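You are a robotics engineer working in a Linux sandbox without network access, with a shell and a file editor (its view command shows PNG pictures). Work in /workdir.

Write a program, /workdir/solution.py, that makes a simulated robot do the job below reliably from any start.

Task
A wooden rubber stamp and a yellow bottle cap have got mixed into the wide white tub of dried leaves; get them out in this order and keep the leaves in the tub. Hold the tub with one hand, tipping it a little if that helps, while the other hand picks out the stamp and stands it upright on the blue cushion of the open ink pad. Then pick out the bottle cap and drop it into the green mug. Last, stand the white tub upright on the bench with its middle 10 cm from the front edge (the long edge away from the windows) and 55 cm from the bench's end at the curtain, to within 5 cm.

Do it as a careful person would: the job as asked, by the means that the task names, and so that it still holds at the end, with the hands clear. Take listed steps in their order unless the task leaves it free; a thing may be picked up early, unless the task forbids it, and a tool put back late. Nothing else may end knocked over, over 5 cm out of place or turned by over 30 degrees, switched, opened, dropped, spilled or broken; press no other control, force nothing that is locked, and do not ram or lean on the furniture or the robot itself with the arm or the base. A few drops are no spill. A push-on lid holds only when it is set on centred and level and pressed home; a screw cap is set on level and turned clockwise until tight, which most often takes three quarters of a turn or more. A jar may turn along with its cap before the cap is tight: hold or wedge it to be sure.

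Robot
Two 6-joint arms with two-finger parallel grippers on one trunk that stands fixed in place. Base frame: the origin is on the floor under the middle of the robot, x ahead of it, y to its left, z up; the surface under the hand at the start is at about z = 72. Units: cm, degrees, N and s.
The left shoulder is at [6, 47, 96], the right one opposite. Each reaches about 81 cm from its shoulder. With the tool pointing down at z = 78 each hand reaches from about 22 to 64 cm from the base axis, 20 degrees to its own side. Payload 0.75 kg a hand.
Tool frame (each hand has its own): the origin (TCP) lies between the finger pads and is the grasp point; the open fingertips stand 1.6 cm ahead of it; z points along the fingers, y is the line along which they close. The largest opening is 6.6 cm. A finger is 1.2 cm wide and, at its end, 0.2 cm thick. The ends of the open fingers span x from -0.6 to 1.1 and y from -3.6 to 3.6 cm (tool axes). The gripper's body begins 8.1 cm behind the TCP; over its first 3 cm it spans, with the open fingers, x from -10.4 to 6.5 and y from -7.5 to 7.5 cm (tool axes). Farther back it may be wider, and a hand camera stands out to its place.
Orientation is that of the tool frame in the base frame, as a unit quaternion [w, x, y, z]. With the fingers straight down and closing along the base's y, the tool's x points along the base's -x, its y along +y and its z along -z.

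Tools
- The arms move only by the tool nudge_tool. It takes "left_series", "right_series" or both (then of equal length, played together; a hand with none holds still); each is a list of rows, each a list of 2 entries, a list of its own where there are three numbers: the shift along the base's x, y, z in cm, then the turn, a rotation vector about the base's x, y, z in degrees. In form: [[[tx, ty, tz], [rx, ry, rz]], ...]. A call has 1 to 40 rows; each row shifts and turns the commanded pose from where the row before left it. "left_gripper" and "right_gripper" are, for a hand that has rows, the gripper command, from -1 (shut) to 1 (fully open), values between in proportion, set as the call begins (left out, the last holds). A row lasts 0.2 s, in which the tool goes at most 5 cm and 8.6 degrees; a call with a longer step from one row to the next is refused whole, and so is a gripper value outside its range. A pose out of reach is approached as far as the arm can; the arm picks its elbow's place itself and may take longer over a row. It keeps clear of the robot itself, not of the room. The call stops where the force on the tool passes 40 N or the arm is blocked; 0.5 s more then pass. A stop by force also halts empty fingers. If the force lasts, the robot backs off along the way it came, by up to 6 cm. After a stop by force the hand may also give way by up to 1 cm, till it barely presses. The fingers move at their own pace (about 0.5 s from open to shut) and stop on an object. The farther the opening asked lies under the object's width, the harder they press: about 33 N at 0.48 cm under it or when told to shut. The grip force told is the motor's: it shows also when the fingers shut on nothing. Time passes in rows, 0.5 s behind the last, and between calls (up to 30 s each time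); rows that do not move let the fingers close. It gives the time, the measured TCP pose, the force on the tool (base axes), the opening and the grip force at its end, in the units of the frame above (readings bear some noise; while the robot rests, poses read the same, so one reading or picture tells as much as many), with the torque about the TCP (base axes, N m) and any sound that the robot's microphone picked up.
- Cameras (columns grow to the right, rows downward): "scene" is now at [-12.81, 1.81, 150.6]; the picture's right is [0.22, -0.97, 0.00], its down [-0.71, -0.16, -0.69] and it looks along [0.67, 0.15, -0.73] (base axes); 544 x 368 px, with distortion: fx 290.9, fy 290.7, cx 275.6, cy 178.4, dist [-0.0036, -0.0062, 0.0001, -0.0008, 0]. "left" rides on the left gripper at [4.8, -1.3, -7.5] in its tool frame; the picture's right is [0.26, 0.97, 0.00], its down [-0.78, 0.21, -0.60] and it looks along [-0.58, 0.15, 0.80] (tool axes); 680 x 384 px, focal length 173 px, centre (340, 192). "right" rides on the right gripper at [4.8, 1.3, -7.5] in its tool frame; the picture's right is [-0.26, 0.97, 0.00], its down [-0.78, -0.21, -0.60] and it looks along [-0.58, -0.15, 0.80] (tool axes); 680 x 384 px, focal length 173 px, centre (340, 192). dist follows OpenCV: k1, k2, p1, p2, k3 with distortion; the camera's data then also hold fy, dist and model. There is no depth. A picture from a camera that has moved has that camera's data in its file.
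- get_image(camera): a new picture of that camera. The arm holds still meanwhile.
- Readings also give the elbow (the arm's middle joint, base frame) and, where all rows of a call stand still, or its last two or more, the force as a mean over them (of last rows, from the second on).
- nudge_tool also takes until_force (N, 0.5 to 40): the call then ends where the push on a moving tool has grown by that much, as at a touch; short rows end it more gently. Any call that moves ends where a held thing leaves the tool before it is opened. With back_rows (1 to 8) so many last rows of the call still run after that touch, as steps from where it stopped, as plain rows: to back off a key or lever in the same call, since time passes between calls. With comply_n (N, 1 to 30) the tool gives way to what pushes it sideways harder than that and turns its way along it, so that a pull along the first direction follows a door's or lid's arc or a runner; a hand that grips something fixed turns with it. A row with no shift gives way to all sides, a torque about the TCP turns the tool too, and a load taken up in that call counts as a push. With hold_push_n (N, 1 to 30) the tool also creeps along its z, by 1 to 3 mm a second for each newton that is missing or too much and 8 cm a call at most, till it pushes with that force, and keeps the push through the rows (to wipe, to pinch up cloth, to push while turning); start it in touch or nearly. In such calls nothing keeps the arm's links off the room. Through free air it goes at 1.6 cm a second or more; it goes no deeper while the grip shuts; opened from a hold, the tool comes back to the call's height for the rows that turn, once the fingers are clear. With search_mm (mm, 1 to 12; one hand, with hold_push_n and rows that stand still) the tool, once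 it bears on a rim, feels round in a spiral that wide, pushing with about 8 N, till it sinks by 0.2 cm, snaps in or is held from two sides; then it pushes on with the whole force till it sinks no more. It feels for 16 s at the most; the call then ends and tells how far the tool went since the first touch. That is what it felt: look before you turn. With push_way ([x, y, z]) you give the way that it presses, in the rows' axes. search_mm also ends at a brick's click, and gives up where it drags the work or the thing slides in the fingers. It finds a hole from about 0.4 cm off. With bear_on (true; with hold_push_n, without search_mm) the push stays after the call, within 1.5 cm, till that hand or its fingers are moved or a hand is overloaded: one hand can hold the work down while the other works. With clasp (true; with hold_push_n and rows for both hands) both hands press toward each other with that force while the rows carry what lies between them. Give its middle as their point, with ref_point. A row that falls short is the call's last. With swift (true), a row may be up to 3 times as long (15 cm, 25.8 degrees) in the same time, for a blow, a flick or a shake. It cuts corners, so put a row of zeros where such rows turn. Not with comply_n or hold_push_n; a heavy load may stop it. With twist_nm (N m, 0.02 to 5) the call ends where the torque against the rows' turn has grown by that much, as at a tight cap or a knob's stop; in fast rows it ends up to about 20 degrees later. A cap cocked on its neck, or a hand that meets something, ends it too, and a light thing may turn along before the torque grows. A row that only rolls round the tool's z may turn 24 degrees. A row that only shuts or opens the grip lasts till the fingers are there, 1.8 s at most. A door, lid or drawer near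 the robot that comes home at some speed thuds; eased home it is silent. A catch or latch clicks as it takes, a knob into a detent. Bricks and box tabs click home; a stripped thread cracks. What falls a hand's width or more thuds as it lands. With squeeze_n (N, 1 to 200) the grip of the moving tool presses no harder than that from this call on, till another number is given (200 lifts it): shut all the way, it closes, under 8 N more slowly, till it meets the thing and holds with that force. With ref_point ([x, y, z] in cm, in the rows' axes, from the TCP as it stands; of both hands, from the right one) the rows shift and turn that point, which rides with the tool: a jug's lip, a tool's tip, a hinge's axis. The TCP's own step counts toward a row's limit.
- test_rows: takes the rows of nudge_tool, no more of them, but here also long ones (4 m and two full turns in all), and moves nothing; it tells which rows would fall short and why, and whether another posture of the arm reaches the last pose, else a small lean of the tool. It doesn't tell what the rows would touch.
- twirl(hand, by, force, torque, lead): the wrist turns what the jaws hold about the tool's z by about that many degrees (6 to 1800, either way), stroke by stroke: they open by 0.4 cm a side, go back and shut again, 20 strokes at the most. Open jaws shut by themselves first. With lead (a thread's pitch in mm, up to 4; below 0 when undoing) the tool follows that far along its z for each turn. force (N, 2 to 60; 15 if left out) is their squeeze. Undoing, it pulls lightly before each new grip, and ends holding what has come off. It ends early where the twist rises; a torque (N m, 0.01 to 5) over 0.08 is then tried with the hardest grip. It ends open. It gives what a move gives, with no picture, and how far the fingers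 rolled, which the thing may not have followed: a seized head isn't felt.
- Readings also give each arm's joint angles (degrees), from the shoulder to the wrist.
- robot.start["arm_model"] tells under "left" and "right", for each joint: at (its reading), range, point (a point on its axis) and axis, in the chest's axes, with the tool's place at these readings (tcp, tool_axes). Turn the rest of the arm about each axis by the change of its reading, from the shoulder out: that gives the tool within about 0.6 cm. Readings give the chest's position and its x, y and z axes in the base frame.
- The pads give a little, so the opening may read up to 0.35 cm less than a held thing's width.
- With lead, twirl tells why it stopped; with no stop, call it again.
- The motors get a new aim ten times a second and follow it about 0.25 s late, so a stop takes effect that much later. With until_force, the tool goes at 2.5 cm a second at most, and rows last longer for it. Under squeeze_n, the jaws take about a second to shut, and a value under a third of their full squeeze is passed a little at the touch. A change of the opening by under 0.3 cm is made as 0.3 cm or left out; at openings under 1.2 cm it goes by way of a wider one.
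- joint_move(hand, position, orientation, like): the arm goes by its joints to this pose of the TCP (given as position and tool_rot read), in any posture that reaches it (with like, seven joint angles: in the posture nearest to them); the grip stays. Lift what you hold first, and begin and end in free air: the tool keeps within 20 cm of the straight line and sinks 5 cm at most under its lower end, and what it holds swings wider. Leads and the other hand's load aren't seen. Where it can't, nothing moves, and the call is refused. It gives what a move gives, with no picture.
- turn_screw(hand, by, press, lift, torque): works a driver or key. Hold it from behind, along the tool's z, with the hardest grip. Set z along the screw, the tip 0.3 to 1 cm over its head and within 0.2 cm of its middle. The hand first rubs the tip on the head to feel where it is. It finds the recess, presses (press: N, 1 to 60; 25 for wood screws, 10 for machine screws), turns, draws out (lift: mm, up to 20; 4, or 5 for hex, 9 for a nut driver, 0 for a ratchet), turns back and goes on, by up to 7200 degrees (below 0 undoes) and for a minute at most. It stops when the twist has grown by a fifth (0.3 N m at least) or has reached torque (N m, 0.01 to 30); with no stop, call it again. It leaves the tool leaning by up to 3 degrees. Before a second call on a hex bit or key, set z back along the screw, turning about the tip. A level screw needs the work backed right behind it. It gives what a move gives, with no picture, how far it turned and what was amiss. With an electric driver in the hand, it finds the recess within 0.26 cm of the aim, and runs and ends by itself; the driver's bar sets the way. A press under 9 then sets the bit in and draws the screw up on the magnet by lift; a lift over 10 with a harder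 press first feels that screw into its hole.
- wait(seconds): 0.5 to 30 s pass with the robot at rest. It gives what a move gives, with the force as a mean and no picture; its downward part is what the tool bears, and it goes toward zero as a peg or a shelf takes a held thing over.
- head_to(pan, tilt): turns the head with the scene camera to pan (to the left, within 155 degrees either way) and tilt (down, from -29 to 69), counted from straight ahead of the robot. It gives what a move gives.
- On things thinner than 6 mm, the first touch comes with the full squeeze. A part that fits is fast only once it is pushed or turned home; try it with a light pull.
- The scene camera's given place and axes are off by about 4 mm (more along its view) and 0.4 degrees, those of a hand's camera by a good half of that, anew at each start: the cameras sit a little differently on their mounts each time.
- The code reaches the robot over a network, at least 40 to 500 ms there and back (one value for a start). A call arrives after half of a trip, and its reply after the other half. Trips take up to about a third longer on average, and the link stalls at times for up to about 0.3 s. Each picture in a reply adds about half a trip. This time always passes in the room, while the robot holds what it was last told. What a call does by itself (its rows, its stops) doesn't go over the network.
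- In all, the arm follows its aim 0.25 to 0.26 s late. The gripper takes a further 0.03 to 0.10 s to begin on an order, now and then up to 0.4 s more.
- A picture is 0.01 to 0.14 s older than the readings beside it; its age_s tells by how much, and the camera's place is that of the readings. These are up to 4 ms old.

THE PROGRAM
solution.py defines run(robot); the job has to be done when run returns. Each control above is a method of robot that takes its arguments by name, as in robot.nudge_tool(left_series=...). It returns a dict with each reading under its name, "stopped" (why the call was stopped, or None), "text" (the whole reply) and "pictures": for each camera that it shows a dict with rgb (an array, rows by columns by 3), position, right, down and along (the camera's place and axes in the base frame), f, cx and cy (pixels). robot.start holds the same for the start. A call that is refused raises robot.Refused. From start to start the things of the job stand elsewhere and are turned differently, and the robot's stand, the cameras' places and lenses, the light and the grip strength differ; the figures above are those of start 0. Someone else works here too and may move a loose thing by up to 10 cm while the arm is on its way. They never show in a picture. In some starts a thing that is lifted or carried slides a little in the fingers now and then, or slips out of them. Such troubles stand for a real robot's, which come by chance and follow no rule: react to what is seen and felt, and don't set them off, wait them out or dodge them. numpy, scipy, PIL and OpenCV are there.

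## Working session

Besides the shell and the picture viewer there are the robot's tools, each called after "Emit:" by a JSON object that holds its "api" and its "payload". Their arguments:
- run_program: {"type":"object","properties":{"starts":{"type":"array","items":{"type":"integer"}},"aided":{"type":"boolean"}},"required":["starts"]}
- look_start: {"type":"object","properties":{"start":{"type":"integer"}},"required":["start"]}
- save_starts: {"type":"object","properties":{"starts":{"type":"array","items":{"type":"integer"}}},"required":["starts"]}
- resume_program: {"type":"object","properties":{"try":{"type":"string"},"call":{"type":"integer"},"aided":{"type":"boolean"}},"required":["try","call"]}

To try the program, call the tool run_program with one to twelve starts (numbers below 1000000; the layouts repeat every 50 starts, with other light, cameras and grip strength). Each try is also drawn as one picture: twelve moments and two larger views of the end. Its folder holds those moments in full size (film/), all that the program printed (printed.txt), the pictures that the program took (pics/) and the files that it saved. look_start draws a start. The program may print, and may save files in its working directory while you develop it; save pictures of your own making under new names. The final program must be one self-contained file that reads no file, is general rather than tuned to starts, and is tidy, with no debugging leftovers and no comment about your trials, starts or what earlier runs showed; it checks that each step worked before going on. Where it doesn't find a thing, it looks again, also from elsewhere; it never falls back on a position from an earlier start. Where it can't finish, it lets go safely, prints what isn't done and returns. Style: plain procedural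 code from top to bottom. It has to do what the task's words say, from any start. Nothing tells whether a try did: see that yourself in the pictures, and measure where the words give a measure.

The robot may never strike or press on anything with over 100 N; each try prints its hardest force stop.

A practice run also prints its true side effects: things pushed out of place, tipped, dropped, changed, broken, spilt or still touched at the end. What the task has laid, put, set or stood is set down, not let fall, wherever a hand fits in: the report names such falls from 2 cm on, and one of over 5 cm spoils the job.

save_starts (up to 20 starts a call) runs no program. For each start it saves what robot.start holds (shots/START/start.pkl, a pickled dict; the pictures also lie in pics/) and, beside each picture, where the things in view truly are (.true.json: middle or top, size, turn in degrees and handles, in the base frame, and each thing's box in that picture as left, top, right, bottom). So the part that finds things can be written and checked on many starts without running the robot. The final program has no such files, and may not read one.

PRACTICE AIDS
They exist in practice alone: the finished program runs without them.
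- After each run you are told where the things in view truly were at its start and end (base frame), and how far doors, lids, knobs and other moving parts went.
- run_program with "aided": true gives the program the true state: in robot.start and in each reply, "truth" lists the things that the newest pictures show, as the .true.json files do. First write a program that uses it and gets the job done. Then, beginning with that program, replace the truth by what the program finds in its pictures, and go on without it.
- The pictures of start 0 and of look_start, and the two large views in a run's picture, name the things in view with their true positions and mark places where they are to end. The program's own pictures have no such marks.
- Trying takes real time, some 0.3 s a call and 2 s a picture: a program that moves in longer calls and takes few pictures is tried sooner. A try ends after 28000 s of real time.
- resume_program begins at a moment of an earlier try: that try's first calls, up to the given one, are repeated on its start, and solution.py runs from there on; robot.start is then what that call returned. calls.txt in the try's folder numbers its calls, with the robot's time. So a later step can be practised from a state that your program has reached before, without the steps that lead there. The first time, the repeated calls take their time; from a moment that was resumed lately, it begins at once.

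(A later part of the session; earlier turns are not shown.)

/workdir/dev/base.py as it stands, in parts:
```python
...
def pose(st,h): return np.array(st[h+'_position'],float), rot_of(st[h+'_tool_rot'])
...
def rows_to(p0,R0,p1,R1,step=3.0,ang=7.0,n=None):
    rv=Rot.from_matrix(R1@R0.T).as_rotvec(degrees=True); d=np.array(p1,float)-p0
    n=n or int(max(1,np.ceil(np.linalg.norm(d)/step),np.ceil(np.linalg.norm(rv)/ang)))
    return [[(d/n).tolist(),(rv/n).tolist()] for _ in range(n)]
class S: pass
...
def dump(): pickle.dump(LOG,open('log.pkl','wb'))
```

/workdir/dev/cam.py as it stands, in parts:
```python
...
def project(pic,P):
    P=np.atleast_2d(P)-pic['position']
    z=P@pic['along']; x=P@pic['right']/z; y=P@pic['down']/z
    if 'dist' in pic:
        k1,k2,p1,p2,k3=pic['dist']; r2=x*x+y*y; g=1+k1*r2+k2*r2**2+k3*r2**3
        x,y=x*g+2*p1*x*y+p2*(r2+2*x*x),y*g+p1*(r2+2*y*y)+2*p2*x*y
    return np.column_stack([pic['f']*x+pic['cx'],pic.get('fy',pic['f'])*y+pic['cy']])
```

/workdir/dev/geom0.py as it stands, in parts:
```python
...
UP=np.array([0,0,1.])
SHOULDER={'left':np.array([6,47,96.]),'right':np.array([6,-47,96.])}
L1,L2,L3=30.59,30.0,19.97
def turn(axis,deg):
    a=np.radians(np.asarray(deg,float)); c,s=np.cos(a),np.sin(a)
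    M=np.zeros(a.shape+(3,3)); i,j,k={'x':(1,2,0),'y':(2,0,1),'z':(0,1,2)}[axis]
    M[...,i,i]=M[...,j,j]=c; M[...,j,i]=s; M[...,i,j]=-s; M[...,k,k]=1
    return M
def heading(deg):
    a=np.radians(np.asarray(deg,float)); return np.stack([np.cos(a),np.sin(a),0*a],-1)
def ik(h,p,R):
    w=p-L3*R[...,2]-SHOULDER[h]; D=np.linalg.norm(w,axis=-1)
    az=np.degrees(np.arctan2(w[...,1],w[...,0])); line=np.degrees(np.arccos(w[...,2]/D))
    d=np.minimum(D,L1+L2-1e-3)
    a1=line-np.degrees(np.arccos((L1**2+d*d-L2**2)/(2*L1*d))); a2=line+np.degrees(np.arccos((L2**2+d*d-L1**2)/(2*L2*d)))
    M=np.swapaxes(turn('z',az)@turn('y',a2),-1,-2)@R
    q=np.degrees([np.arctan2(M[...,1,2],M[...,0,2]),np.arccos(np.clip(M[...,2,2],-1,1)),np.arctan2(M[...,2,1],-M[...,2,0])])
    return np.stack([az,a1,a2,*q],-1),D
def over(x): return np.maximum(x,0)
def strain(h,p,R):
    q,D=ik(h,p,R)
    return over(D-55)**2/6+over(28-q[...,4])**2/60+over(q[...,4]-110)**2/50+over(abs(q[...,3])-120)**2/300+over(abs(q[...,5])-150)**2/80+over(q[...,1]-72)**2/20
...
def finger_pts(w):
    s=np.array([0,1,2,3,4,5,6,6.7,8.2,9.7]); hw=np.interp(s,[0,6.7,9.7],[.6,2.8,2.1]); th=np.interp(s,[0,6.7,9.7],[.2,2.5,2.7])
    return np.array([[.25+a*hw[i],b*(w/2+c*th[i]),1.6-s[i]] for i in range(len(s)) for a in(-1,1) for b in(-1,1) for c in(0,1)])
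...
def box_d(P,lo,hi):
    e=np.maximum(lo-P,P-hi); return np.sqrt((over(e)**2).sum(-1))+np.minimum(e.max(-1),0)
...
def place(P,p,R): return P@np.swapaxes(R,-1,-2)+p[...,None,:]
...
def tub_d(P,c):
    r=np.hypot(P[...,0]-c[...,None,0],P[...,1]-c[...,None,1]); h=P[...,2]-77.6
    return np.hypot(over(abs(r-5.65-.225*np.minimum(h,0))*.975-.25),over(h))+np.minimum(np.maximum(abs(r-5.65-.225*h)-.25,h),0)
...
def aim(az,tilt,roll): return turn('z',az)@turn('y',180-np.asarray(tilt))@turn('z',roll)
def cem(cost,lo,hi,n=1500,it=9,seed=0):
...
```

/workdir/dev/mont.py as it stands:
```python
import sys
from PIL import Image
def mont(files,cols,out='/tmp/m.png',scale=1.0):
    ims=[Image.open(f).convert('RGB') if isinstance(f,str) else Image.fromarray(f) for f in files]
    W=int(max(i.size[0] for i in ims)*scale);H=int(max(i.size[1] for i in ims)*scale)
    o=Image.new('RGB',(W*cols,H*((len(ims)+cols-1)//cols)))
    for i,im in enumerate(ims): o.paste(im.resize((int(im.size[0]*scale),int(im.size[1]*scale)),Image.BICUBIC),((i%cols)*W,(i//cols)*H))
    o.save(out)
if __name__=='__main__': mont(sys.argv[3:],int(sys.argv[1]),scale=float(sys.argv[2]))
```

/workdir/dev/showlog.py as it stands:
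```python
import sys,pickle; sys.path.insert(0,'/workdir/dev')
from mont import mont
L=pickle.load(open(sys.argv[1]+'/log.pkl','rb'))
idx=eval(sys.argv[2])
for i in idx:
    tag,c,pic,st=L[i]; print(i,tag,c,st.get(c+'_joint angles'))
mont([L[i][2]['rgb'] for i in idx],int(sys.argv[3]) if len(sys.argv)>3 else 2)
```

Emit:
{"api": "run_program", "payload": {"starts": [0], "aided": true}}

```text
start 0: the program ran to its end; ended at 43 s after 30 calls; force stops 0; side effects: none; picture: runs/006_start0/film.png
truly, at the start (base frame, cm): leaf tub middle [49.6, 1.1, 74.8], turned -90.0 degrees; rubber stamp middle [50.6, 1.3, 76.3], turned -89.0 degrees; pad top [42.1, 23.4, 73.4], turned -171.0 degrees; lid middle [47.3, 1.0, 73.0], turned -90.0 degrees; mug middle [44.0, -31.7, 76.7], turned -92.0 degrees; packing bench top [63.5, -11.0, 72.0], turned -90.0 degrees; ink pad middle [42.6, 19.8, 72.8], turned -171.0 degrees
truly, at the end (base frame, cm): leaf tub middle [49.6, 1.1, 74.8], turned -90.0 degrees; rubber stamp middle [50.6, 1.3, 76.3], turned -89.0 degrees; pad top [42.1, 23.4, 73.4], turned -171.0 degrees; lid middle [47.3, 1.0, 73.0], turned -90.0 degrees; mug middle [44.0, -31.7, 76.7], turned -92.0 degrees; packing bench top [63.5, -11.0, 72.0], turned -90.0 degrees; ink pad middle [42.6, 19.8, 72.8], turned -171.0 degrees; crimping iron jaw middle [65.1, 5.7, 73.5], turned to 16.0 degrees (shut 16.0, open 0.0); dried leaf middle [63.6, 13.8, 72.4], turned 8.0 degrees; mini crimping iron middle [68.2, 3.8, 73.5], turned 93.0 degrees; unsealed tea bag middle [64.9, 21.3, 72.5], its own corners [[67.1, 25.3, 72.6], [61.7, 24.6, 72.6], [62.7, 17.7, 72.5], [68.1, 18.4, 72.5]], 100% lying open; scale lid middle [75.8, -2.7, 73.9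], turned to 180.0 degrees (shut 0.0, open 180.0); pocket scale middle [76.4, 3.3, 73.2], turned -96.0 degrees
truly, parts that move: crimping iron jaw turns from 16 (shut) to 0 (open) degrees: 16 at the start, 16 to 16 on the way, 16 at the end; scale lid turns from 0 (shut) to 180 (open) degrees: 180 at the start, 180 to 180 on the way, 180 at the end
ould meet the other arm; short by 0.5 cm and 0.0 degrees; no clear posture reaches the last pose from here; it does with the tool turned by [11.0, 9.0, 6.0] degrees about the base axes)
   gaps [-0.66 -1.04 -1.42 -1.69 -1.83 -1.79 -1.76 -1.72 -1.68 -1.64 -1.61 -1.57 -1.53 -1.5  -1.46 -1.42 -1.39 -1.29 -1.15 -1.2 ]
go right [ 30. -20. 100.] err [-1.05  1.46 -1.07] [-0.   0.7  1.1] None F [9.1, 11.9, -0.2] t 18.4 []
go right [ 30. -20. 100.] err [-0.07 -0.16 -0.41] [-0.8  0.5 -0.3] None F [0.3, 1.9, -7.5] t 19.5 []
go left [ 30.   6. 100.] err [-0.19 -0.28  0.35] [ 1.4 -0.8 -1. ] None F [-10.6, 18.0, -6.2] t 23.1 []
go left [ 30.   6. 100.] err [ 0.1  -0.22 -0.46] [0.8 0.  0.3] None F [6.7, -12.1, 6.1] t 24.2 []
go right [ 30. -15. 100.] err [ 0.12 -0.32  0.77] [ 1.4 -1.1  0. ] None F [-8.4, -12.4, -6.2] t 25.4 []
go right [ 30. -15. 100.] err [-0.12  0.07 -0.09] [-0.1  0.1  0.1] None F [-8.4, -12.9, -6.0] t 26.4 []
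PROBE rail ends every row is in reach
   gaps [ 5.14  4.74  4.35  3.95  3.55  3.16  2.76  2.36  1.97  1.57  1.17  0.78  0.38 -0.02 -0.4  -0.6  -0.61 -0.61 -0.62 -0.62]
go right [ 30. -20. 100.] err [ 0.    0.55 -0.54] [-1.1  1.1 -0. ] None F [8.7, 11.7, 3.1] t 28.0 []
go right [ 30. -20. 100.] err [-0.09  0.01  0.03] [ 0.1  0.1 -0.1] None F [9.7, 12.0, 4.1] t 29.1 []
go left [36.6  2.4 94.1] err [0.16 0.26 0.93] [-1.1  0.2 -0.6] None F [0.6, -3.0, 4.3] t 31.6 []
go left [36.6  2.4 94.1] err [-0.06  0.21 -0.38] [ 0.6 -0.2 -0.5] None F [-5.1, 15.5, 0.7] t 32.7 []
go right [ 39.7  -5.2 102.9] err [ 0.09 -0.27  0.47] [-1.1 -1.6 -0.2] None F [-19.4, -18.2, -10.9] t 35.2 []
go right [ 39.7  -5.2 102.9] err [0.03 0.02 0.22] [ 0.2 -0.2 -0.4] None F [-4.7, -3.2, 2.2] t 36.3 []
go right [38.8 -4.  99.2] err [ 0.14 -0.08 -0.98] [-0.5  1.1 -0.3] None F [12.7, 12.9, 5.9] t 37.5 []
go right [38.8 -4.  99.2] err [-0.01  0.01 -1.02] [-0.7  1.  -0.2] None F [-4.0, -3.8, -8.5] t 38.7 []
PROBE cap every row is in reach
   gaps [ 3.25  3.17  3.13  3.    2.82  2.46  2.1   1.76  1.45  1.18  1.    0.96  1.07  1.21  1.27  1.07  0.8   0.35  0.01 -0.06]
go right [36.8 -1.7 91.7] err [-0.2  -0.51  0.4 ] [-0.1 -0.5  0.5] None F [15.9, 16.0, 0.1] t 40.5 []
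go right [36.8 -1.7 91.7] err [-0.29 -0.13  0.56] [ 0.5 -0.6  0.2] None F [-7.1, -10.4, -2.5] t 41.5 []
time_s: 41.5
left_position: [36.56, 2.47, 93.77]
left_tool_rot: [0.437, -0.049, 0.893, -0.091]
left_force: [-2.8, 8.8, 1.5]
left_moment: [-0.12, 0.02, -0.14]
left_width: 0.0
left_grip_force: 23.5
left
0.6864041261691796
```

```bash
cd /workdir; d=$(ls -d runs/* | tail -1); cat $d/printed.txt | cut -c1-330; python3 dev/showlog.py $d "[0,1,2]"
```

```text
go left [ 33.  12. 100.] err [-0.07  0.08 -0.13] [ 0.5  1.7 -0.5] None F [6.7, -6.5, 3.8] t 3.5 []
go left [ 33.  12. 100.] err [ 0.17  0.   -0.4 ] [ 0.2  0.7 -0.2] None F [12.1, -8.6, 2.2] t 4.6 []
go right [ 33. -12. 100.] err [ 0.14 -0.02 -0.55] [-0.5  2.   0.2] None F [10.4, 10.2, 0.8] t 8.2 []
go right [ 33. -12. 100.] err [ 0.06 -0.05  0.02] [-0.2  0.2  0.5] None F [13.3, 10.1, 2.3] t 9.2 []
go left [ 33.   2. 100.] err [-0.13  0.41  0.52] [-0.6 -0.7  0.3] None F [-10.0, 13.4, -4.1] t 10.8 []
go left [ 33.   2. 100.] err [0.02 0.   0.09] [-0.1 -0.4  0.1] None F [-10.3, 13.4, -3.4] t 11.9 []
go right [ 33.  -6. 100.] err [ 0.2  -0.75  0.76] [ 0.6 -1.  -0.4] None F [-10.7, -23.7, -5.7] t 13.3 []
go right [ 33.  -6. 100.] err [ 0.79 -0.38  0.64] [ 0.8 -1.1 -1.1] None F [-8.2, -31.0, -0.8] t 14.4 []
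PROBE tips and brackets right hand would fall short: row 16, 17, 18, 19, 20 (row 16: the arm would meet the other arm; short by 0.5 cm and 0.0 degrees; no clear posture reaches the last pose from here; it does with the tool turned by [11.0, 9.0, 6.0] degrees about the base axes)
   gaps [-0.66 -1.04 -1.42 -1.69 -1.83 -1.79 -1.76 -1.72 -1.68 -1.64 -1.61 -1.57 -1.53 -1.5  -1.46 -1.42 -1.39 -1.29 -1.15 -1.2 ]
go right [ 30. -20. 100.] err [-1.05  1.46 -1.07] [-0.   0.7  1.1] None F [9.1, 11.9, -0.2] t 18.4 []
go right [ 30. -20. 100.] err [-0.07 -0.16 -0.41] [-0.8  0.5 -0.3] None F [0.3, 1.9, -7.5] t 19.5 []
go left [ 30.   6. 100.] err [-0.19 -0.28  0.35] [ 1.4 -0.8 -1. ] None F [-10.6, 18.0, -6.2] t 23.1 []
go left [ 30.   6. 100.] err [ 0.1  -0.22 -0.46] [0.8 0.  0.3] None F [6.7, -12.1, 6.1] t 24.2 []
go right [ 30. -15. 100.] err [ 0.12 -0.32  0.77] [ 1.4 -1.1  0. ] None F [-8.4, -12.4, -6.2] t 25.4 []
go right [ 30. -15. 100.] err [-0.12  0.07 -0.09] [-0.1  0.1  0.1] None F [-8.4, -12.9, -6.0] t 26.4 []
PROBE rail ends every row is in reach
   gaps [ 5.14  4.74  4.35  3.95  3.55  3.16  2.76  2.36  1.97  1.57  1.17  0.78  0.38 -0.02 -0.4  -0.6  -0.61 -0.61 -0.62 -0.62]
go right [ 30. -20. 100.] err [ 0.    0.55 -0.54] [-1.1  1.1 -0. ] None F [8.7, 11.7, 3.1] t 28.0 []
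go right [ 30. -20. 100.] err [-0.09  0.01  0.03] [ 0.1  0.1 -0.1] None F [9.7, 12.0, 4.1] t 29.1 []
go left [36.6  2.4 94.1] err [0.16 0.26 0.93] [-1.1  0.2 -0.6] None F [0.6, -3.0, 4.3] t 31.6 []
go left [36.6  2.4 94.1] err [-0.06  0.21 -0.38] [ 0.6 -0.2 -0.5] None F [-5.1, 15.5, 0.7] t 32.7 []
go right [ 39.7  -5.2 102.9] err [ 0.09 -0.27  0.47] [-1.1 -1.6 -0.2] None F [-19.4, -18.2, -10.9] t 35.2 []
go right [ 39.7  -5.2 102.9] err [0.03 0.02 0.22] [ 0.2 -0.2 -0.4] None F [-4.7, -3.2, 2.2] t 36.3 []
go right [38.8 -4.  99.2] err [ 0.14 -0.08 -0.98] [-0.5  1.1 -0.3] None F [12.7, 12.9, 5.9] t 37.5 []
go right [38.8 -4.  99.2] err [-0.01  0.01 -1.02] [-0.7  1.  -0.2] None F [-4.0, -3.8, -8.5] t 38.7 []
PROBE cap every row is in reach
   gaps [ 3.25  3.17  3.13  3.    2.82  2.46  2.1   1.76  1.45  1.18  1.    0.96  1.07  1.21  1.27  1.07  0.8   0.35  0.01 -0.06]
go right [36.8 -1.7 91.7] err [-0.2  -0.51  0.4 ] [-0.1 -0.5  0.5] None F [15.9, 16.0, 0.1] t 40.5 []
go right [36.8 -1.7 91.7] err [-0.29 -0.13  0.56] [ 0.5 -0.6  0.2] None F [-7.1, -10.4, -2.5] t 41.5 []
time_s: 41.5
left_position: [36.56, 2.47, 93.77]
left_tool_rot: [0.437, -0.049, 0.893, -0.091]
left_force: [-2.8, 8.8, 1.5]
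left_moment: [-0.12, 0.02, -0.14]
left_width: 0.0
left_grip_force: 23.5
left
0.6864041261691796
0  scene None
1  left [70.7, 25.9, 0.0, 93.2, -64.0, 51.8, 115.3]
2  right [48.1, 38.0, 0.0, 61.8, 22.2, 77.2, 93.4]
```

View /tmp/m.png

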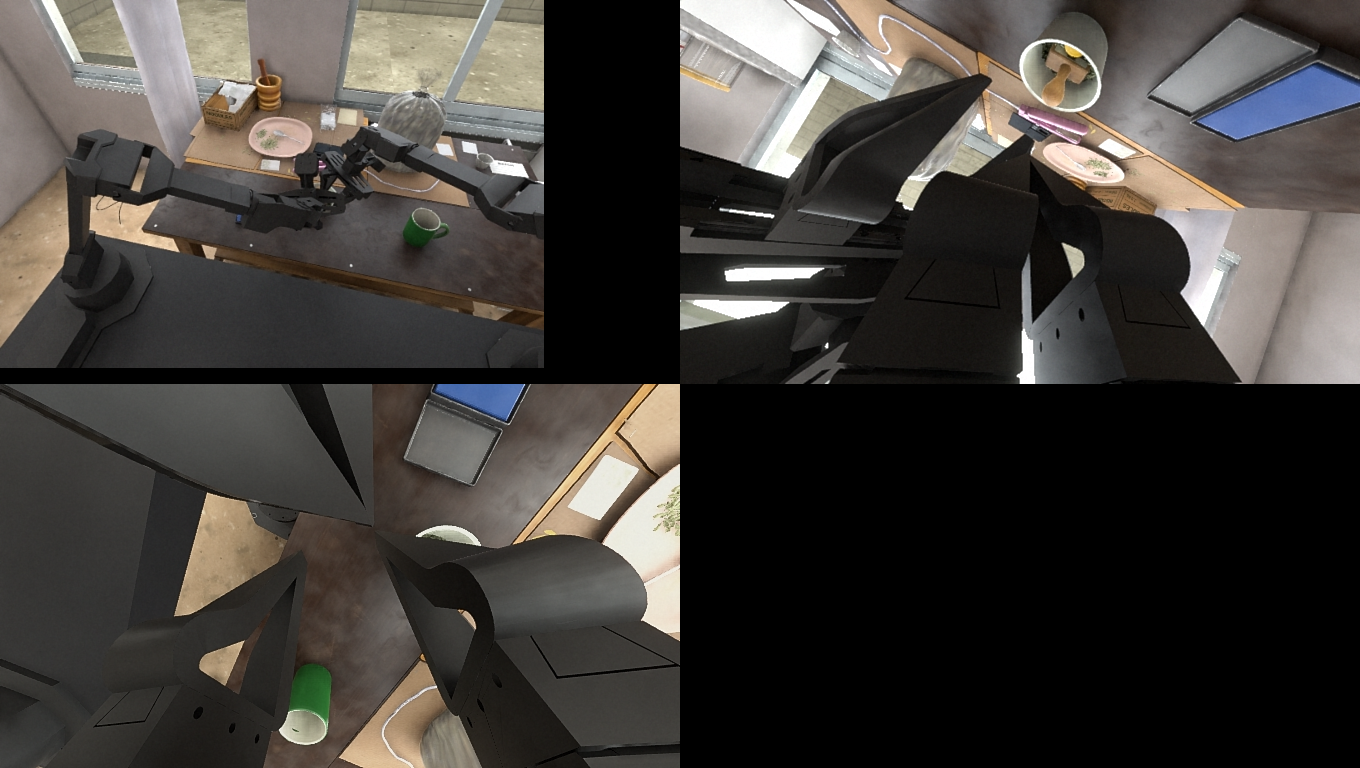

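```bash
cd /workdir; cat > /tmp/a.py <<'E'
import sys; sys.path.insert(0,'/workdir/dev')
from base import *; from cam import *; from mont import mont; from hand import *
import cv2, itertools
from scipy.optimize import least_squares
L=pickle.load(open('runs/004_start0/log.pkl','rb'))
B=np.array([[[-2.0,-7.5,-11.4],[2.3,7.5,-8.1]],[[4.3,0.5,-9.0],[6.5,2.5,-6.8]],[[-4,-3,-13],[2.5,3,-8.6]],[[-10.4,-2.3,-14.5],[-4,2.3,-8.1]],[[-3.0,-3.0,-22],[3.0,3.0,-13]]])
out=[]
for i in (0,2,3,7):
    tag,c,pic,st=L[i]
    K=3
    im=cv2.resize(pic['rgb'],None,fx=K,fy=K,interpolation=cv2.INTER_CUBIC)
    im=(255*(im/255.)**0.6).astype(np.uint8)
    p,R=pose(st,'right'); w=st['right_width']
    R=Rot.from_euler('x',-1.5,degrees=True).as_matrix()@R; p=p+np.array([0,0.55,0.35])
    pr=lambda P:((project(pic,np.array(P)@R.T+p)+.5)*K-.5).astype(np.int32)
    for s in (1,-1):
        F=finger_pts(w,s); U=[pr(f) for f in F]
        for u in U: cv2.polylines(im,[u],True,(0,255,0),1)
        for k in range(4): cv2.polylines(im,[np.array([u[k] for u in U])],False,(0,255,0),1)
    for b,col in zip(B,[(255,0,0),(255,255,0),(0,255,255),(255,0,255),(255,255,255)]):
        V=np.array(list(itertools.product(*b.T))); u=pr(V)
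        for a,bb in itertools.combinations(range(8),2):
            if (V[a]!=V[bb]).sum()==1: cv2.line(im,tuple(map(int,u[a])),tuple(map(int,u[bb])),col,1)
    out.append(im[480:1104,590:1390])
mont(out,2)
E
python3 /tmp/a.py
```

```text
(no output)
```

View /tmp/m.png

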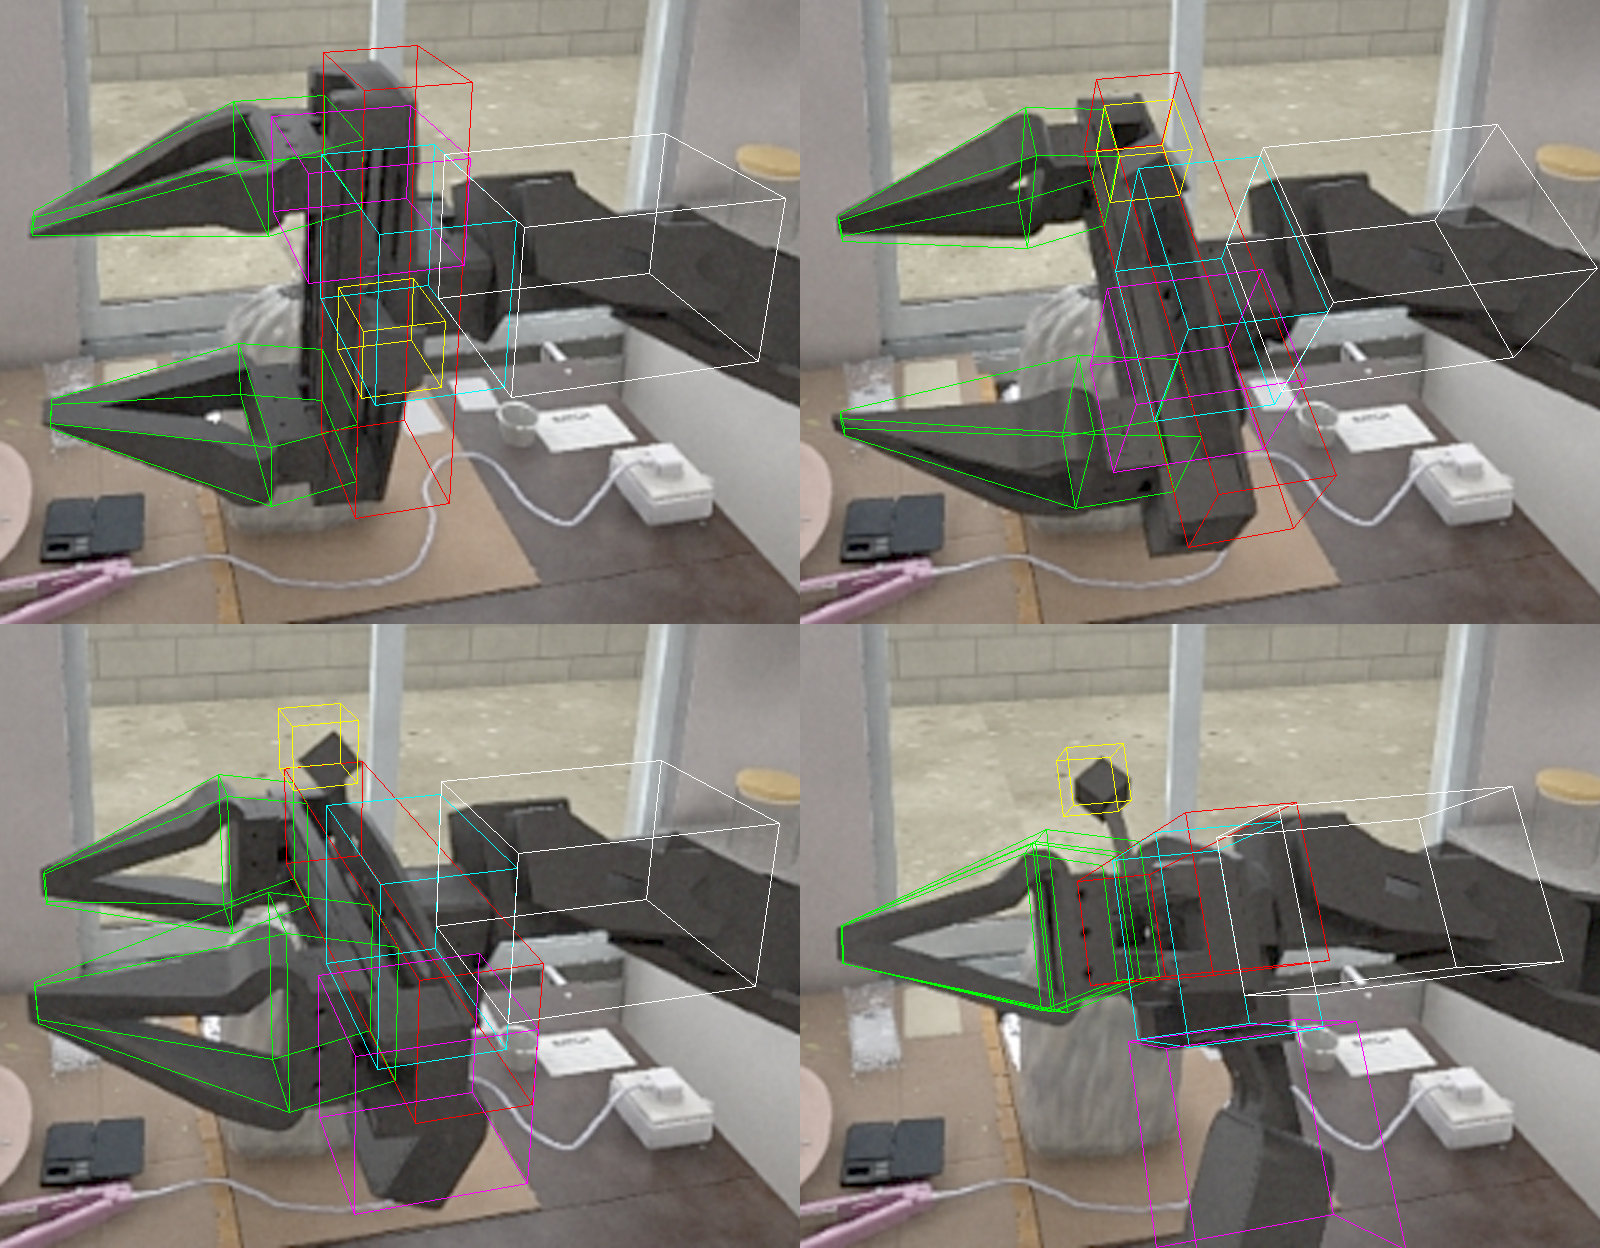

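```bash
cd /workdir; cat >> dev/geom0.py <<'E'
BOX={h:np.array([[[-3.2,-7.4,-11.2],[2.2,7.4,-8.0]],[[2.2,min(.4*s,2.6*s),-9],[6.5,max(.4*s,2.6*s),-6.8]],[[-11.3,-2.3,-14],[-3.2,2.3,-8.1]],[[-3.2,-3.2,-23],[3.2,3.2,-11.2]]]) for h,s in (('left',-1),('right',1))}
def body_pts2(B):
    out=[]
    for lo,hi in B:
        n=np.ceil((hi-lo)/2.5).astype(int)+1
        G=np.stack(np.meshgrid(*[np.linspace(lo[k],hi[k],n[k]) for k in range(3)]),-1).reshape(-1,3)
        out.append(G[((G==lo)|(G==hi)).sum(1)>=2])
    return np.vstack(out)
BODY2={h:body_pts2(BOX[h]) for h in BOX}
def hand_d2(P,w,h):
    s=1.6-P[...,2]; y=abs(P[...,1])-w/2
    e=np.stack([(abs(P[...,0]-.1)-np.minimum(.6+.33*s,2.8))*.95,np.maximum((y-np.minimum(.2+.345*s,2.7))*.95,-y),np.maximum(-s,s-9.7)],-1)
    d=np.sqrt((over(e)**2).sum(-1))+np.minimum(e.max(-1),0)
    for lo,hi in BOX[h]: d=np.minimum(d,box_d(P,lo,hi))
    return d
def gap2(ha,pa,Ra,wa,hb,pb,Rb,wb,show=False):
    PA=np.vstack([finger_pts(wa),BODY2[ha]]); PB=np.vstack([finger_pts(wb),BODY2[hb]])
    A=(place(PA,pa,Ra)-pb[...,None,:])@Rb
    B=(place(PB,pb,Rb)-pa[...,None,:])@Ra
    da,db=hand_d2(A,wb,hb),hand_d2(B,wa,ha)
    if show:
        for i in np.argsort(da[0])[:3]: print('     holder pt',PA[i],'in picker',A[0,i],round(da[0,i],2))
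        for i in np.argsort(db[0])[:3]: print('     picker pt',PB[i],'in holder',B[0,i],round(db[0,i],2))
    return np.minimum(da.min(-1),db.min(-1))
def pinch2(c,phi,a,flip,depth):
    # depth: of the lower corner of the fingertip
    r=np.radians(abs(a)); back=depth/np.tan(np.radians(72)-r); fore=1.2*np.cos(r)
    F=turn('z',phi)@turn('y',12.5)
    R=F@turn('x',a)@turn('y',180)@turn('z',90+180*flip)
    sag=(back+fore)**2/44
    tip=c+heading(phi)*(5.65-sag/2)[...,None]-F[...,2]*(depth-.6*np.sin(r))[...,None]+F[...,1]*(np.sign(a)*back/2)[...,None]
    return tip-1.6*R[...,2],R,.5+sag
E
cat > /tmp/a.py <<'E'
import sys,time,pickle; sys.path.insert(0,'/workdir/dev')
from geom0 import *
np.set_printoptions(precision=1,suppress=True,linewidth=220)
c=np.array([0,0,77.6])
for off in (2.3,):
 for depth in (0.8,1.2,1.6):
  for fl in (0,1):
    def cost(X,show=False):
        n=len(X); C=np.tile(c,(n,1))
        cap=np.tile([off,0,72.9],(n,1))
        ph,Rh,w=pinch2(C,X[:,0],X[:,1],X[:,2]>0.5,depth+0*X[:,0]); Rp=aim(X[:,3],X[:,4],X[:,5]+180*fl); pp=cap-1.6*Rp[...,2]
        g=gap2('left',ph,Rh,.7,'right',pp,Rp,4.1,show); e=place(BODY2['left'],ph,Rh)[...,2].min(-1)-72
        k=tub_d(place(finger_pts(4.1),pp,Rp),C).min(-1)
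        if show: print(off,depth,fl,X[0],'gap',g,'env',e,'wall',k,'w',w)
        return -g+over(2-e)**2+over(.45-k)*8+(Rp[:,2,1]/.15)**2
    x,v=cem(cost,[-180,-65,0,-60,0,-60],[180,65,1,60,40,60],n=2000,it=12); cost(x[None],True)
E
python3 /tmp/a.py
```

```text
     holder pt [ 1.2 -0.9  0.6] in picker [ 3.2 -4.6 -5.1] 0.31
     holder pt [ 2.2 -7.4 -8. ] in picker [  3.5   2.6 -13.2] 0.32
     holder pt [ 1.5 -1.2 -0.4] in picker [ 3.4 -4.2 -6.1] 0.46
     picker pt [ 3.  -4.5 -5.1] in holder [ 1.3 -1.   0.7] 0.29
     picker pt [ 6.5  0.4 -9. ] in holder [-0.9 -3.4 -5.8] 0.3
     picker pt [ 6.5  0.4 -6.8] in holder [-2.3 -3.1 -4.1] 0.56
2.3 0.8 0 [-122.9   48.1    0.5   -3.4   10.7   -6.1] gap [0.3] env [2.9] wall [0.4] w [0.7]
     holder pt [ 2.2 -7.4 -8. ] in picker [ 3.1 -7.8 -8.1] 0.99
     holder pt [-2.  -2.3 -3.4] in picker [ 5.8 -0.5 -6.2] 1.07
     holder pt [ 0.4 -7.4 -8. ] in picker [ 3.6 -6.6 -9.4] 1.44
     picker pt [ 6.5  0.4 -6.8] in holder [-3.2 -1.9 -3.4] 0.99
     picker pt [ 2.2 -7.4 -8. ] in holder [ 2.3 -7.9 -7.2] 1.0
     picker pt [ 2.2 -7.4 -9.6] in holder [ 1.2 -8.8 -7.8] 1.46
2.3 0.8 1 [-13.5 -51.5   0.3   1.7  23.4  -0.3] gap [1.] env [5.5] wall [0.5] w [0.7]
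     holder pt [ 2.2 -7.4 -8. ] in picker [  3.2   2.6 -12.5] 0.03
     holder pt [ 1.5 -1.2 -0.4] in picker [ 3.  -4.3 -5.6] 0.09
     holder pt [ 1.8 -1.6 -1.4] in picker [ 3.2 -3.9 -6.6] 0.27
     picker pt [ 3.  -4.5 -5.1] in holder [ 1.3 -1.   0. ] 0.04
     picker pt [ 6.5  0.4 -9. ] in holder [-0.7 -3.2 -6.5] 0.16
     picker pt [ 6.5  0.4 -6.8] in holder [-2.1 -3.  -4.9] 0.17
2.3 1.2 0 [-123.4   50.4    0.2   -3.5   10.7   -6.4] gap [0.] env [1.9] wall [0.5] w [0.8]
     holder pt [ 2.2 -7.4 -8. ] in picker [ 2.6 -7.3 -7.5] 0.7
     holder pt [-2.3 -2.6 -4.4] in picker [ 5.6 -0.4 -6.7] 0.85
     holder pt [-2.  -2.3 -3.4] in picker [ 5.2  0.2 -5.9] 0.94
     picker pt [ 6.5  0.4 -6.8] in holder [-3.2 -1.8 -4.3] 0.68
     picker pt [ 2.2 -7.4 -8. ] in holder [ 2.  -8.1 -8. ] 0.69
     picker pt [ 1.8  2.  -1.4] in holder [ 1.2 -1.8  1.6] 1.26
2.3 1.2 1 [-16.3 -54.    0.5   1.9  23.2   0.2] gap [0.7] env [4.7] wall [0.5] w [0.9]
     holder pt [ 2.2  4.9 -8. ] in picker [  2.9  -2.  -12.4] -0.27
     holder pt [ 2.2  1.9 -2.4] in picker [ 3.7  2.3 -7.8] -0.26
     holder pt [ 2.5  2.3 -3.4] in picker [ 3.6  1.9 -8.8] -0.19
     picker pt [  3.2  -3.2 -13.6] in holder [ 1.9  5.4 -9.6] -0.27
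     picker pt [  2.2  -4.9 -11.2] in holder [-0.2  7.1 -8.3] -0.27
     picker pt [ 4.3  2.6 -6.8] in holder [ 1.5  1.3 -1.7] -0.27
2.3 1.6 0 [146.  -42.2   0.8  -6.1  13.2  -4.4] gap [-0.3] env [3.5] wall [0.4] w [0.8]
     holder pt [-2.3 -2.6 -4.4] in picker [ 5.2 -0.  -6.5] 0.5
     holder pt [ 0.4 -7.4 -8. ] in picker [ 2.7 -5.7 -8.7] 0.54
     holder pt [ 2.2 -7.4 -8. ] in picker [ 2.2 -6.8 -7.5] 0.55
     picker pt [ 6.5  0.4 -6.8] in holder [-3.2 -1.7 -4.9] 0.48
     picker pt [ 2.2 -7.4 -8. ] in holder [ 2.2 -7.9 -8.6] 0.48
     picker pt [  3.2  -3.2 -11.2] in holder [-3.1 -7.7 -7.5] 0.64
2.3 1.6 1 [-14.9 -52.7   0.3   1.7  23.3  -0.3] gap [0.5] env [4.5] wall [0.5] w [1.1]
```

```bash
cd /workdir; cat dev/base.py dev/geom0.py > solution.py; cat >> solution.py <<'E'
def run(robot):
    S.st=robot.start; rng=np.random.default_rng(1); D=[]
    cmd={h:list(pose(S.st,h)) for h in('left','right')}
    def mv(T):
        n=max(len(rows_to(*cmd[h],*T[h],step=2.5,ang=6)) for h in T)
        S.st=robot.nudge_tool(**{h+'_series':rows_to(*cmd[h],*T[h],n=n) for h in T})
        for h in T: cmd[h]=list(T[h])
        D.append(({h:tuple(cmd[h]) for h in cmd},{k:v for k,v in S.st.items() if k not in('pictures','text','truth')}))
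    D.append(({h:tuple(cmd[h]) for h in cmd},{k:v for k,v in S.st.items() if k not in('pictures','text','truth')}))
    for k in range(8):
        T={}
        for h,s in (('left',1),('right',-1)):
            while True:
                p=np.array([rng.uniform(33,48),s*rng.uniform(13,22),rng.uniform(88,95)]); az=rng.uniform(-30,30)+-s*20
                R=aim(az,rng.uniform(0,25),az+rng.uniform(-30,30))
                if strain(h,p,R)<0.3: break
            T[h]=(p,R)
        mv(T)
        for j in range(7):
            sc=(1.5,0.6,0.25)[j%3]
            mv({h:(cmd[h][0]+rng.normal(size=3)*sc,Rot.from_rotvec(rng.normal(size=3)*sc,degrees=True).as_matrix()@cmd[h][1]) for h in cmd})
        mv({h:tuple(cmd[h]) for h in cmd})
    pickle.dump(D,open('lag.pkl','wb'))
E
```

```text
(no output)
```

Emit:
{"api": "run_program", "payload": {"starts": [0,6], "aided": true}}

```text
start 0: the program ran to its end; ended at 88 s after 72 calls; force stops 0; side effects: none; picture: runs/007_start0/film.png
truly, at the start (base frame, cm): leaf tub middle [49.6, 1.1, 74.8], turned -90.0 degrees; rubber stamp middle [50.6, 1.3, 76.3], turned -89.0 degrees; pad top [42.1, 23.4, 73.4], turned -171.0 degrees; lid middle [47.3, 1.0, 73.0], turned -90.0 degrees; mug middle [44.0, -31.7, 76.7], turned -92.0 degrees; packing bench top [63.5, -11.0, 72.0], turned -90.0 degrees; ink pad middle [42.6, 19.8, 72.8], turned -171.0 degrees
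truly, at the end (base frame, cm): leaf tub middle [49.6, 1.1, 74.8], turned -90.0 degrees; rubber stamp middle [50.6, 1.3, 76.3], turned -89.0 degrees; pad top [42.1, 23.4, 73.4], turned -171.0 degrees; lid middle [47.3, 1.0, 73.0], turned -90.0 degrees; mug middle [44.0, -31.7, 76.7], turned -92.0 degrees; packing bench top [63.5, -11.0, 72.0], turned -90.0 degrees; ink pad middle [42.6, 19.8, 72.8], turned -171.0 degrees; unsealed tea bag middle [64.9, 21.3, 72.5], its own corners [[67.1, 25.3, 72.6], [61.7, 24.6, 72.6], [62.7, 17.7, 72.5], [68.1, 18.4, 72.5]], 100% lying open; crimping iron jaw middle [65.1, 5.7, 73.5], turned to 16.0 degrees (shut 16.0, open 0.0); mini crimping iron middle [68.2, 3.8, 73.5], turned 93.0 degrees; leaf sack middle [77.7, -25.7, 90.8], turned -90.0 degrees; crimping iron cord middle [70.3, -39.0, 72.9]; scale lid middle [75.8, -2.7, 73.9], turned to 180.0 degrees (shut 0.0, open 180.0); pocket scale middle [76.4, 3.3, 73.2], turned -96.0 degrees; plastic plate middle [81.5, 21.0, 73.4], turned -90.0 degrees; plastic spoon middle [81.9, 17.6, 73.0], turned 71.0 degrees
truly, parts that move: crimping iron jaw turns from 16 (shut) to 0 (open) degrees: 16 at the start, 16 to 16 on the way, 16 at the end; scale lid turns from 0 (shut) to 180 (open) degrees: 180 at the start, 180 to 180 on the way, 180 at the end

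start 6: the program ran to its end; ended at 76 s after 72 calls; force stops 0; side effects: none; picture: runs/007_start6/film.png
truly, at the start (base frame, cm): leaf tub middle [49.6, -3.9, 74.8], turned -90.0 degrees; rubber stamp middle [50.6, -3.7, 76.3], turned -89.0 degrees; pad top [46.2, 21.1, 73.4], turned 135.0 degrees; lid middle [47.3, -4.0, 73.0], turned -90.0 degrees; mug middle [49.9, -31.0, 76.7], turned 10.0 degrees; packing bench top [63.5, -16.0, 72.0], turned -90.0 degrees; ink pad middle [43.6, 18.6, 72.8], turned 135.0 degrees
truly, at the end (base frame, cm): leaf tub middle [49.6, -3.9, 74.8], turned -90.0 degrees; rubber stamp middle [50.6, -3.7, 76.3], turned -89.0 degrees; pad top [46.2, 21.1, 73.4], turned 135.0 degrees; lid middle [47.3, -4.0, 73.0], turned -90.0 degrees; mug middle [49.9, -31.0, 76.7], turned 10.0 degrees; packing bench top [63.5, -16.0, 72.0], turned -90.0 degrees; ink pad middle [43.6, 18.6, 72.8], turned 135.0 degrees; unsealed tea bag middle [64.9, 16.3, 72.5], its own corners [[67.1, 20.3, 72.6], [61.7, 19.6, 72.6], [62.7, 12.6, 72.5], [68.1, 13.4, 72.5]], 100% lying open; crimping iron jaw middle [65.1, 0.7, 73.5], turned to 16.0 degrees (shut 16.0, open 0.0); mini crimping iron middle [68.2, -1.2, 73.5], turned 93.0 degrees; leaf sack middle [77.7, -30.7, 90.8], turned -90.0 degrees; scale lid middle [75.8, -7.7, 73.9], turned to 180.0 degrees (shut 0.0, open 180.0); crimping iron cord middle [70.2, -44.0, 72.9]; pocket scale middle [76.4, -1.7, 73.2], turned -96.0 degrees; dried leaf middle [77.1, 40.4, 72.4], turned -28.0 degrees; plastic plate middle [81.5, 16.0, 73.4], turned -90.0 degrees
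truly, parts that move: crimping iron jaw turns from 16 (shut) to 0 (open) degrees: 16 at the start, 16 to 16 on the way, 16 at the end; scale lid turns from 0 (shut) to 180 (open) degrees: 180 at the start, 180 to 180 on the way, 180 at the end
```

```bash
cd /workdir; cat > /tmp/a.py <<'E'
import sys,glob; sys.path.insert(0,'/workdir/dev')
from base import *; from geom0 import *
np.set_printoptions(precision=2,suppress=True,linewidth=220)
def jac(h,q):
    A=turn('z',q[0]); v=A[:,1]; s=SHOULDER[h]; e=s+L1*(A@turn('y',q[1]))[:,2]; F=A@turn('y',q[2]); w=e+L2*F[:,2]
    G=F@turn('z',q[3]); R=G@turn('y',q[4])@turn('z',q[5]); p=w+L3*R[:,2]
    ax=[UP,v,v,F[:,2],G[:,1],R[:,2]]; pt=[s,s,e,w,w,w]
    return np.array([np.r_[np.cross(a,p-b)/100,a] for a,b in zip(ax,pt)])
def rel(q): q=q.copy(); q[2]-=q[1]; return q
for f in sorted(glob.glob('runs/*/lag.pkl')):
  D=pickle.load(open(f,'rb'))
  for h in ('left','right'):
    rows=[]; prev=None
    for cmd,st in D:
        qc,_=ik(h,*cmd[h]); qm,_=ik(h,*pose(st,h)); tau=jac(h,qm)@np.r_[st[h+'_force'],st[h+'_moment']]
        if prev is not None: rows.append(np.array([rel(qc)-rel(prev[0]),rel(qm)-rel(prev[1]),rel(qc)-rel(qm),tau]))
        prev=qc,qm
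    rows=np.array(rows)
    if f==sorted(glob.glob('runs/*/lag.pkl'))[0] and h=='left':
        for r in rows[:20]: print('dcmd',r[0],'lag',r[2],'tau',r[3])
    print(f,h)
    for j in range(6):
        mvd=abs(rows[:,1,j])>0.6; a=rows[mvd&(rows[:,1,j]>0),2,j]; b=rows[mvd&(rows[:,1,j]<0),2,j]
        k=np.polyfit(rows[:,2,j],rows[:,3,j],1); res=rows[:,3,j]-np.polyval(k,rows[:,2,j])
        print('  j',j,'lag+ %.2f(%.2f) lag- %.2f(%.2f)'%(a.mean(),a.std(),b.mean(),b.std()),'tau/lag',k,'res %.2f'%res.std())
E
python3 /tmp/a.py
```

```text
dcmd [ 12.41   3.92  25.02   6.68 -34.95   4.39] lag [ 0.04  1.08 -0.07  0.58 -0.38 -0.32] tau [-0.08 -2.53 -2.1  -0.03 -0.18 -0.07]
dcmd [-1.55 -0.16  1.83  0.98 -0.89 -1.7 ] lag [-0.4   0.95 -0.24  0.63  0.03 -0.74] tau [ 0.42 -2.22 -2.73  0.23 -0.69 -0.03]
dcmd [-2.61 -0.69  1.28 -0.03 -0.36 -2.79] lag [-0.31  0.29 -0.1   0.28 -0.16 -0.71] tau [ 0.38 -1.01 -2.81  0.28 -1.2   0.01]
dcmd [-0.66  0.16 -0.3   0.33  0.01 -0.66] lag [-0.29  0.5  -0.53  0.22  0.06 -0.35] tau [ 0.31 -1.03 -2.41  0.2  -0.89  0.01]
dcmd [ 3.12 -0.93  0.25 -2.41  0.17  5.12] lag [ 0.1  -0.48 -0.4  -0.01  0.23 -0.14] tau [-0.05 -0.02 -3.46  0.15 -2.15  0.01]
dcmd [ 0.51  0.22  0.96 -0.7  -1.6   1.02] lag [ 0.03 -0.24 -0.45 -0.13 -0.02  0.18] tau [-0.33 -0.67 -4.57  0.09 -2.51  0.03]
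dcmd [-0.08 -0.47  0.59  0.25 -0.05  0.16] lag [-0.24 -0.72 -0.32  0.33  0.11 -0.52] tau [-0.33  0.23 -4.58  0.13 -2.83  0.05]
dcmd [ 2.52  1.86 -0.79 -0.68 -0.69  2.14] lag [-0.04  1.11 -1.07  0.28  0.   -0.46] tau [-0.37  0.4   3.41 -0.2   2.26 -0.01]
dcmd [0. 0. 0. 0. 0. 0.] lag [-0.2   1.01 -0.98  0.29  0.03 -0.62] tau [-0.28  0.53  3.88 -0.17  2.54  0.  ]
dcmd [ -4.7    2.87 -16.36   1.91   9.29  20.83] lag [-0.56  0.89 -1.15  0.91  0.53 -0.85] tau [ 0.59  1.5   5.56 -0.04  3.16 -0.04]
dcmd [ 1.79  4.52 -5.1   0.27  0.46  0.49] lag [-0.2   1.07 -1.28  0.94  0.47 -0.91] tau [-0.26  1.59  5.56 -0.44  3.33 -0.06]
dcmd [ 0.21  4.17 -4.14 -0.99  1.26  1.26] lag [-0.26  1.29 -1.42  0.86  0.29 -0.79] tau [ 0.04  1.69  5.75 -0.11  3.47  0.04]
dcmd [ 0.04 -0.35  0.69 -0.14 -0.56  0.28] lag [-0.21  0.81 -0.6   0.73 -0.28 -0.51] tau [-0.29 -1.18 -0.53 -0.04  0.19  0.02]
dcmd [ 0.03  2.52 -3.65 -0.11  1.71  1.98] lag [-0.23  1.12 -1.47  0.81  0.41 -0.34] tau [ 0.18  1.55  5.48 -0.23  3.42 -0.07]
dcmd [-0.3  -0.09  2.68 -0.27 -2.17 -0.26] lag [-0.49  0.94 -0.51  0.61 -0.14 -0.71] tau [ 0.31 -2.61 -2.11  0.31 -0.33  0.05]
dcmd [-0.15 -0.15  0.3   0.06 -0.12 -0.23] lag [-0.6   0.83 -0.42  0.65 -0.09 -0.87] tau [-0.2  -2.79 -2.16  0.12 -0.29  0.06]
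dcmd [-0.12  4.15 -4.53  2.27  4.08  1.26] lag [-0.63  1.33 -2.06  1.07  0.91 -0.53] tau [ 1.04  1.2   5.26 -0.    3.4  -0.09]
dcmd [0. 0. 0. 0. 0. 0.] lag [-0.64  1.27 -1.96  1.08  0.87 -0.55] tau [ 0.95  1.65  5.67 -0.04  3.53 -0.06]
dcmd [ -2.25 -20.09  31.24  -5.24 -21.71 -33.16] lag [-0.1  -0.91 -0.25  0.02 -0.33 -0.38] tau [ 0.32  0.35 -4.72  0.23 -2.87  0.06]
dcmd [-2.52  1.26  2.31  5.1  -2.37 -5.11] lag [-0.3   0.45 -0.89  0.52  0.27 -0.51] tau [-0.22 -0.86 -3.43  0.02 -1.63 -0.04]
runs/007_start0/lag.pkl left
  j 0 lag+ -0.03(0.21) lag- -0.45(0.20) tau/lag [-0.68 -0.12] res 0.40
  j 1 lag+ 1.26(0.22) lag- -0.91(0.24) tau/lag [-0.45  0.55] res 1.48
  j 2 lag+ -0.43(0.28) lag- -1.47(0.34) tau/lag [-5.72 -4.87] res 2.22
  j 3 lag+ 0.77(0.54) lag- 0.26(0.53) tau/lag [-0.02  0.01] res 0.16
  j 4 lag+ 0.41(0.33) lag- -0.10(0.29) tau/lag [ 1.74 -0.02] res 2.03
  j 5 lag+ -0.41(0.49) lag- -0.88(0.52) tau/lag [0.01 0.01] res 0.04
runs/007_start0/lag.pkl right
  j 0 lag+ 0.25(0.22) lag- -0.14(0.20) tau/lag [-0.46 -0.1 ] res 0.48
  j 1 lag+ 1.18(0.18) lag- -0.81(0.22) tau/lag [-0.31  0.51] res 1.35
  j 2 lag+ -0.42(0.28) lag- -1.52(0.44) tau/lag [-5.22 -4.87] res 2.29
  j 3 lag+ 0.07(0.82) lag- -0.60(0.78) tau/lag [0.03 0.06] res 0.21
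  j 4 lag+ 0.81(0.32) lag- 0.17(0.29) tau/lag [ 2.36 -1.43] res 1.91
  j 5 lag+ 0.45(0.85) lag- -0.11(0.67) tau/lag [ 0.01 -0.  ] res 0.05
runs/007_start6/lag.pkl left
  j 0 lag+ -0.10(0.18) lag- -0.42(0.24) tau/lag [-0.53 -0.1 ] res 0.43
  j 1 lag+ 1.08(0.27) lag- -1.20(0.12) tau/lag [-0.52  0.48] res 1.68
  j 2 lag+ -0.19(0.32) lag- -1.23(0.29) tau/lag [-6.04 -3.86] res 2.33
  j 3 lag+ 0.77(0.58) lag- 0.37(0.46) tau/lag [-0.03  0.  ] res 0.16
  j 4 lag+ 0.37(0.24) lag- -0.18(0.39) tau/lag [1.37 0.05] res 2.13
  j 5 lag+ -0.52(0.58) lag- -0.88(0.61) tau/lag [0.01 0.  ] res 0.06
runs/007_start6/lag.pkl right
  j 0 lag+ 0.33(0.20) lag- -0.02(0.23) tau/lag [-0.64  0.05] res 0.45
  j 1 lag+ 0.88(0.10) lag- -1.11(0.22) tau/lag [-0.07  0.38] res 1.29
  j 2 lag+ -0.32(0.25) lag- -1.33(0.23) tau/lag [-6.5  -5.13] res 1.91
  j 3 lag+ -0.13(0.74) lag- -0.61(0.64) tau/lag [0.04 0.07] res 0.20
  j 4 lag+ 0.64(0.34) lag- 0.14(0.32) tau/lag [ 2.11 -1.1 ] res 2.04
  j 5 lag+ 0.51(0.63) lag- 0.13(0.73) tau/lag [ 0. -0.] res 0.05
```

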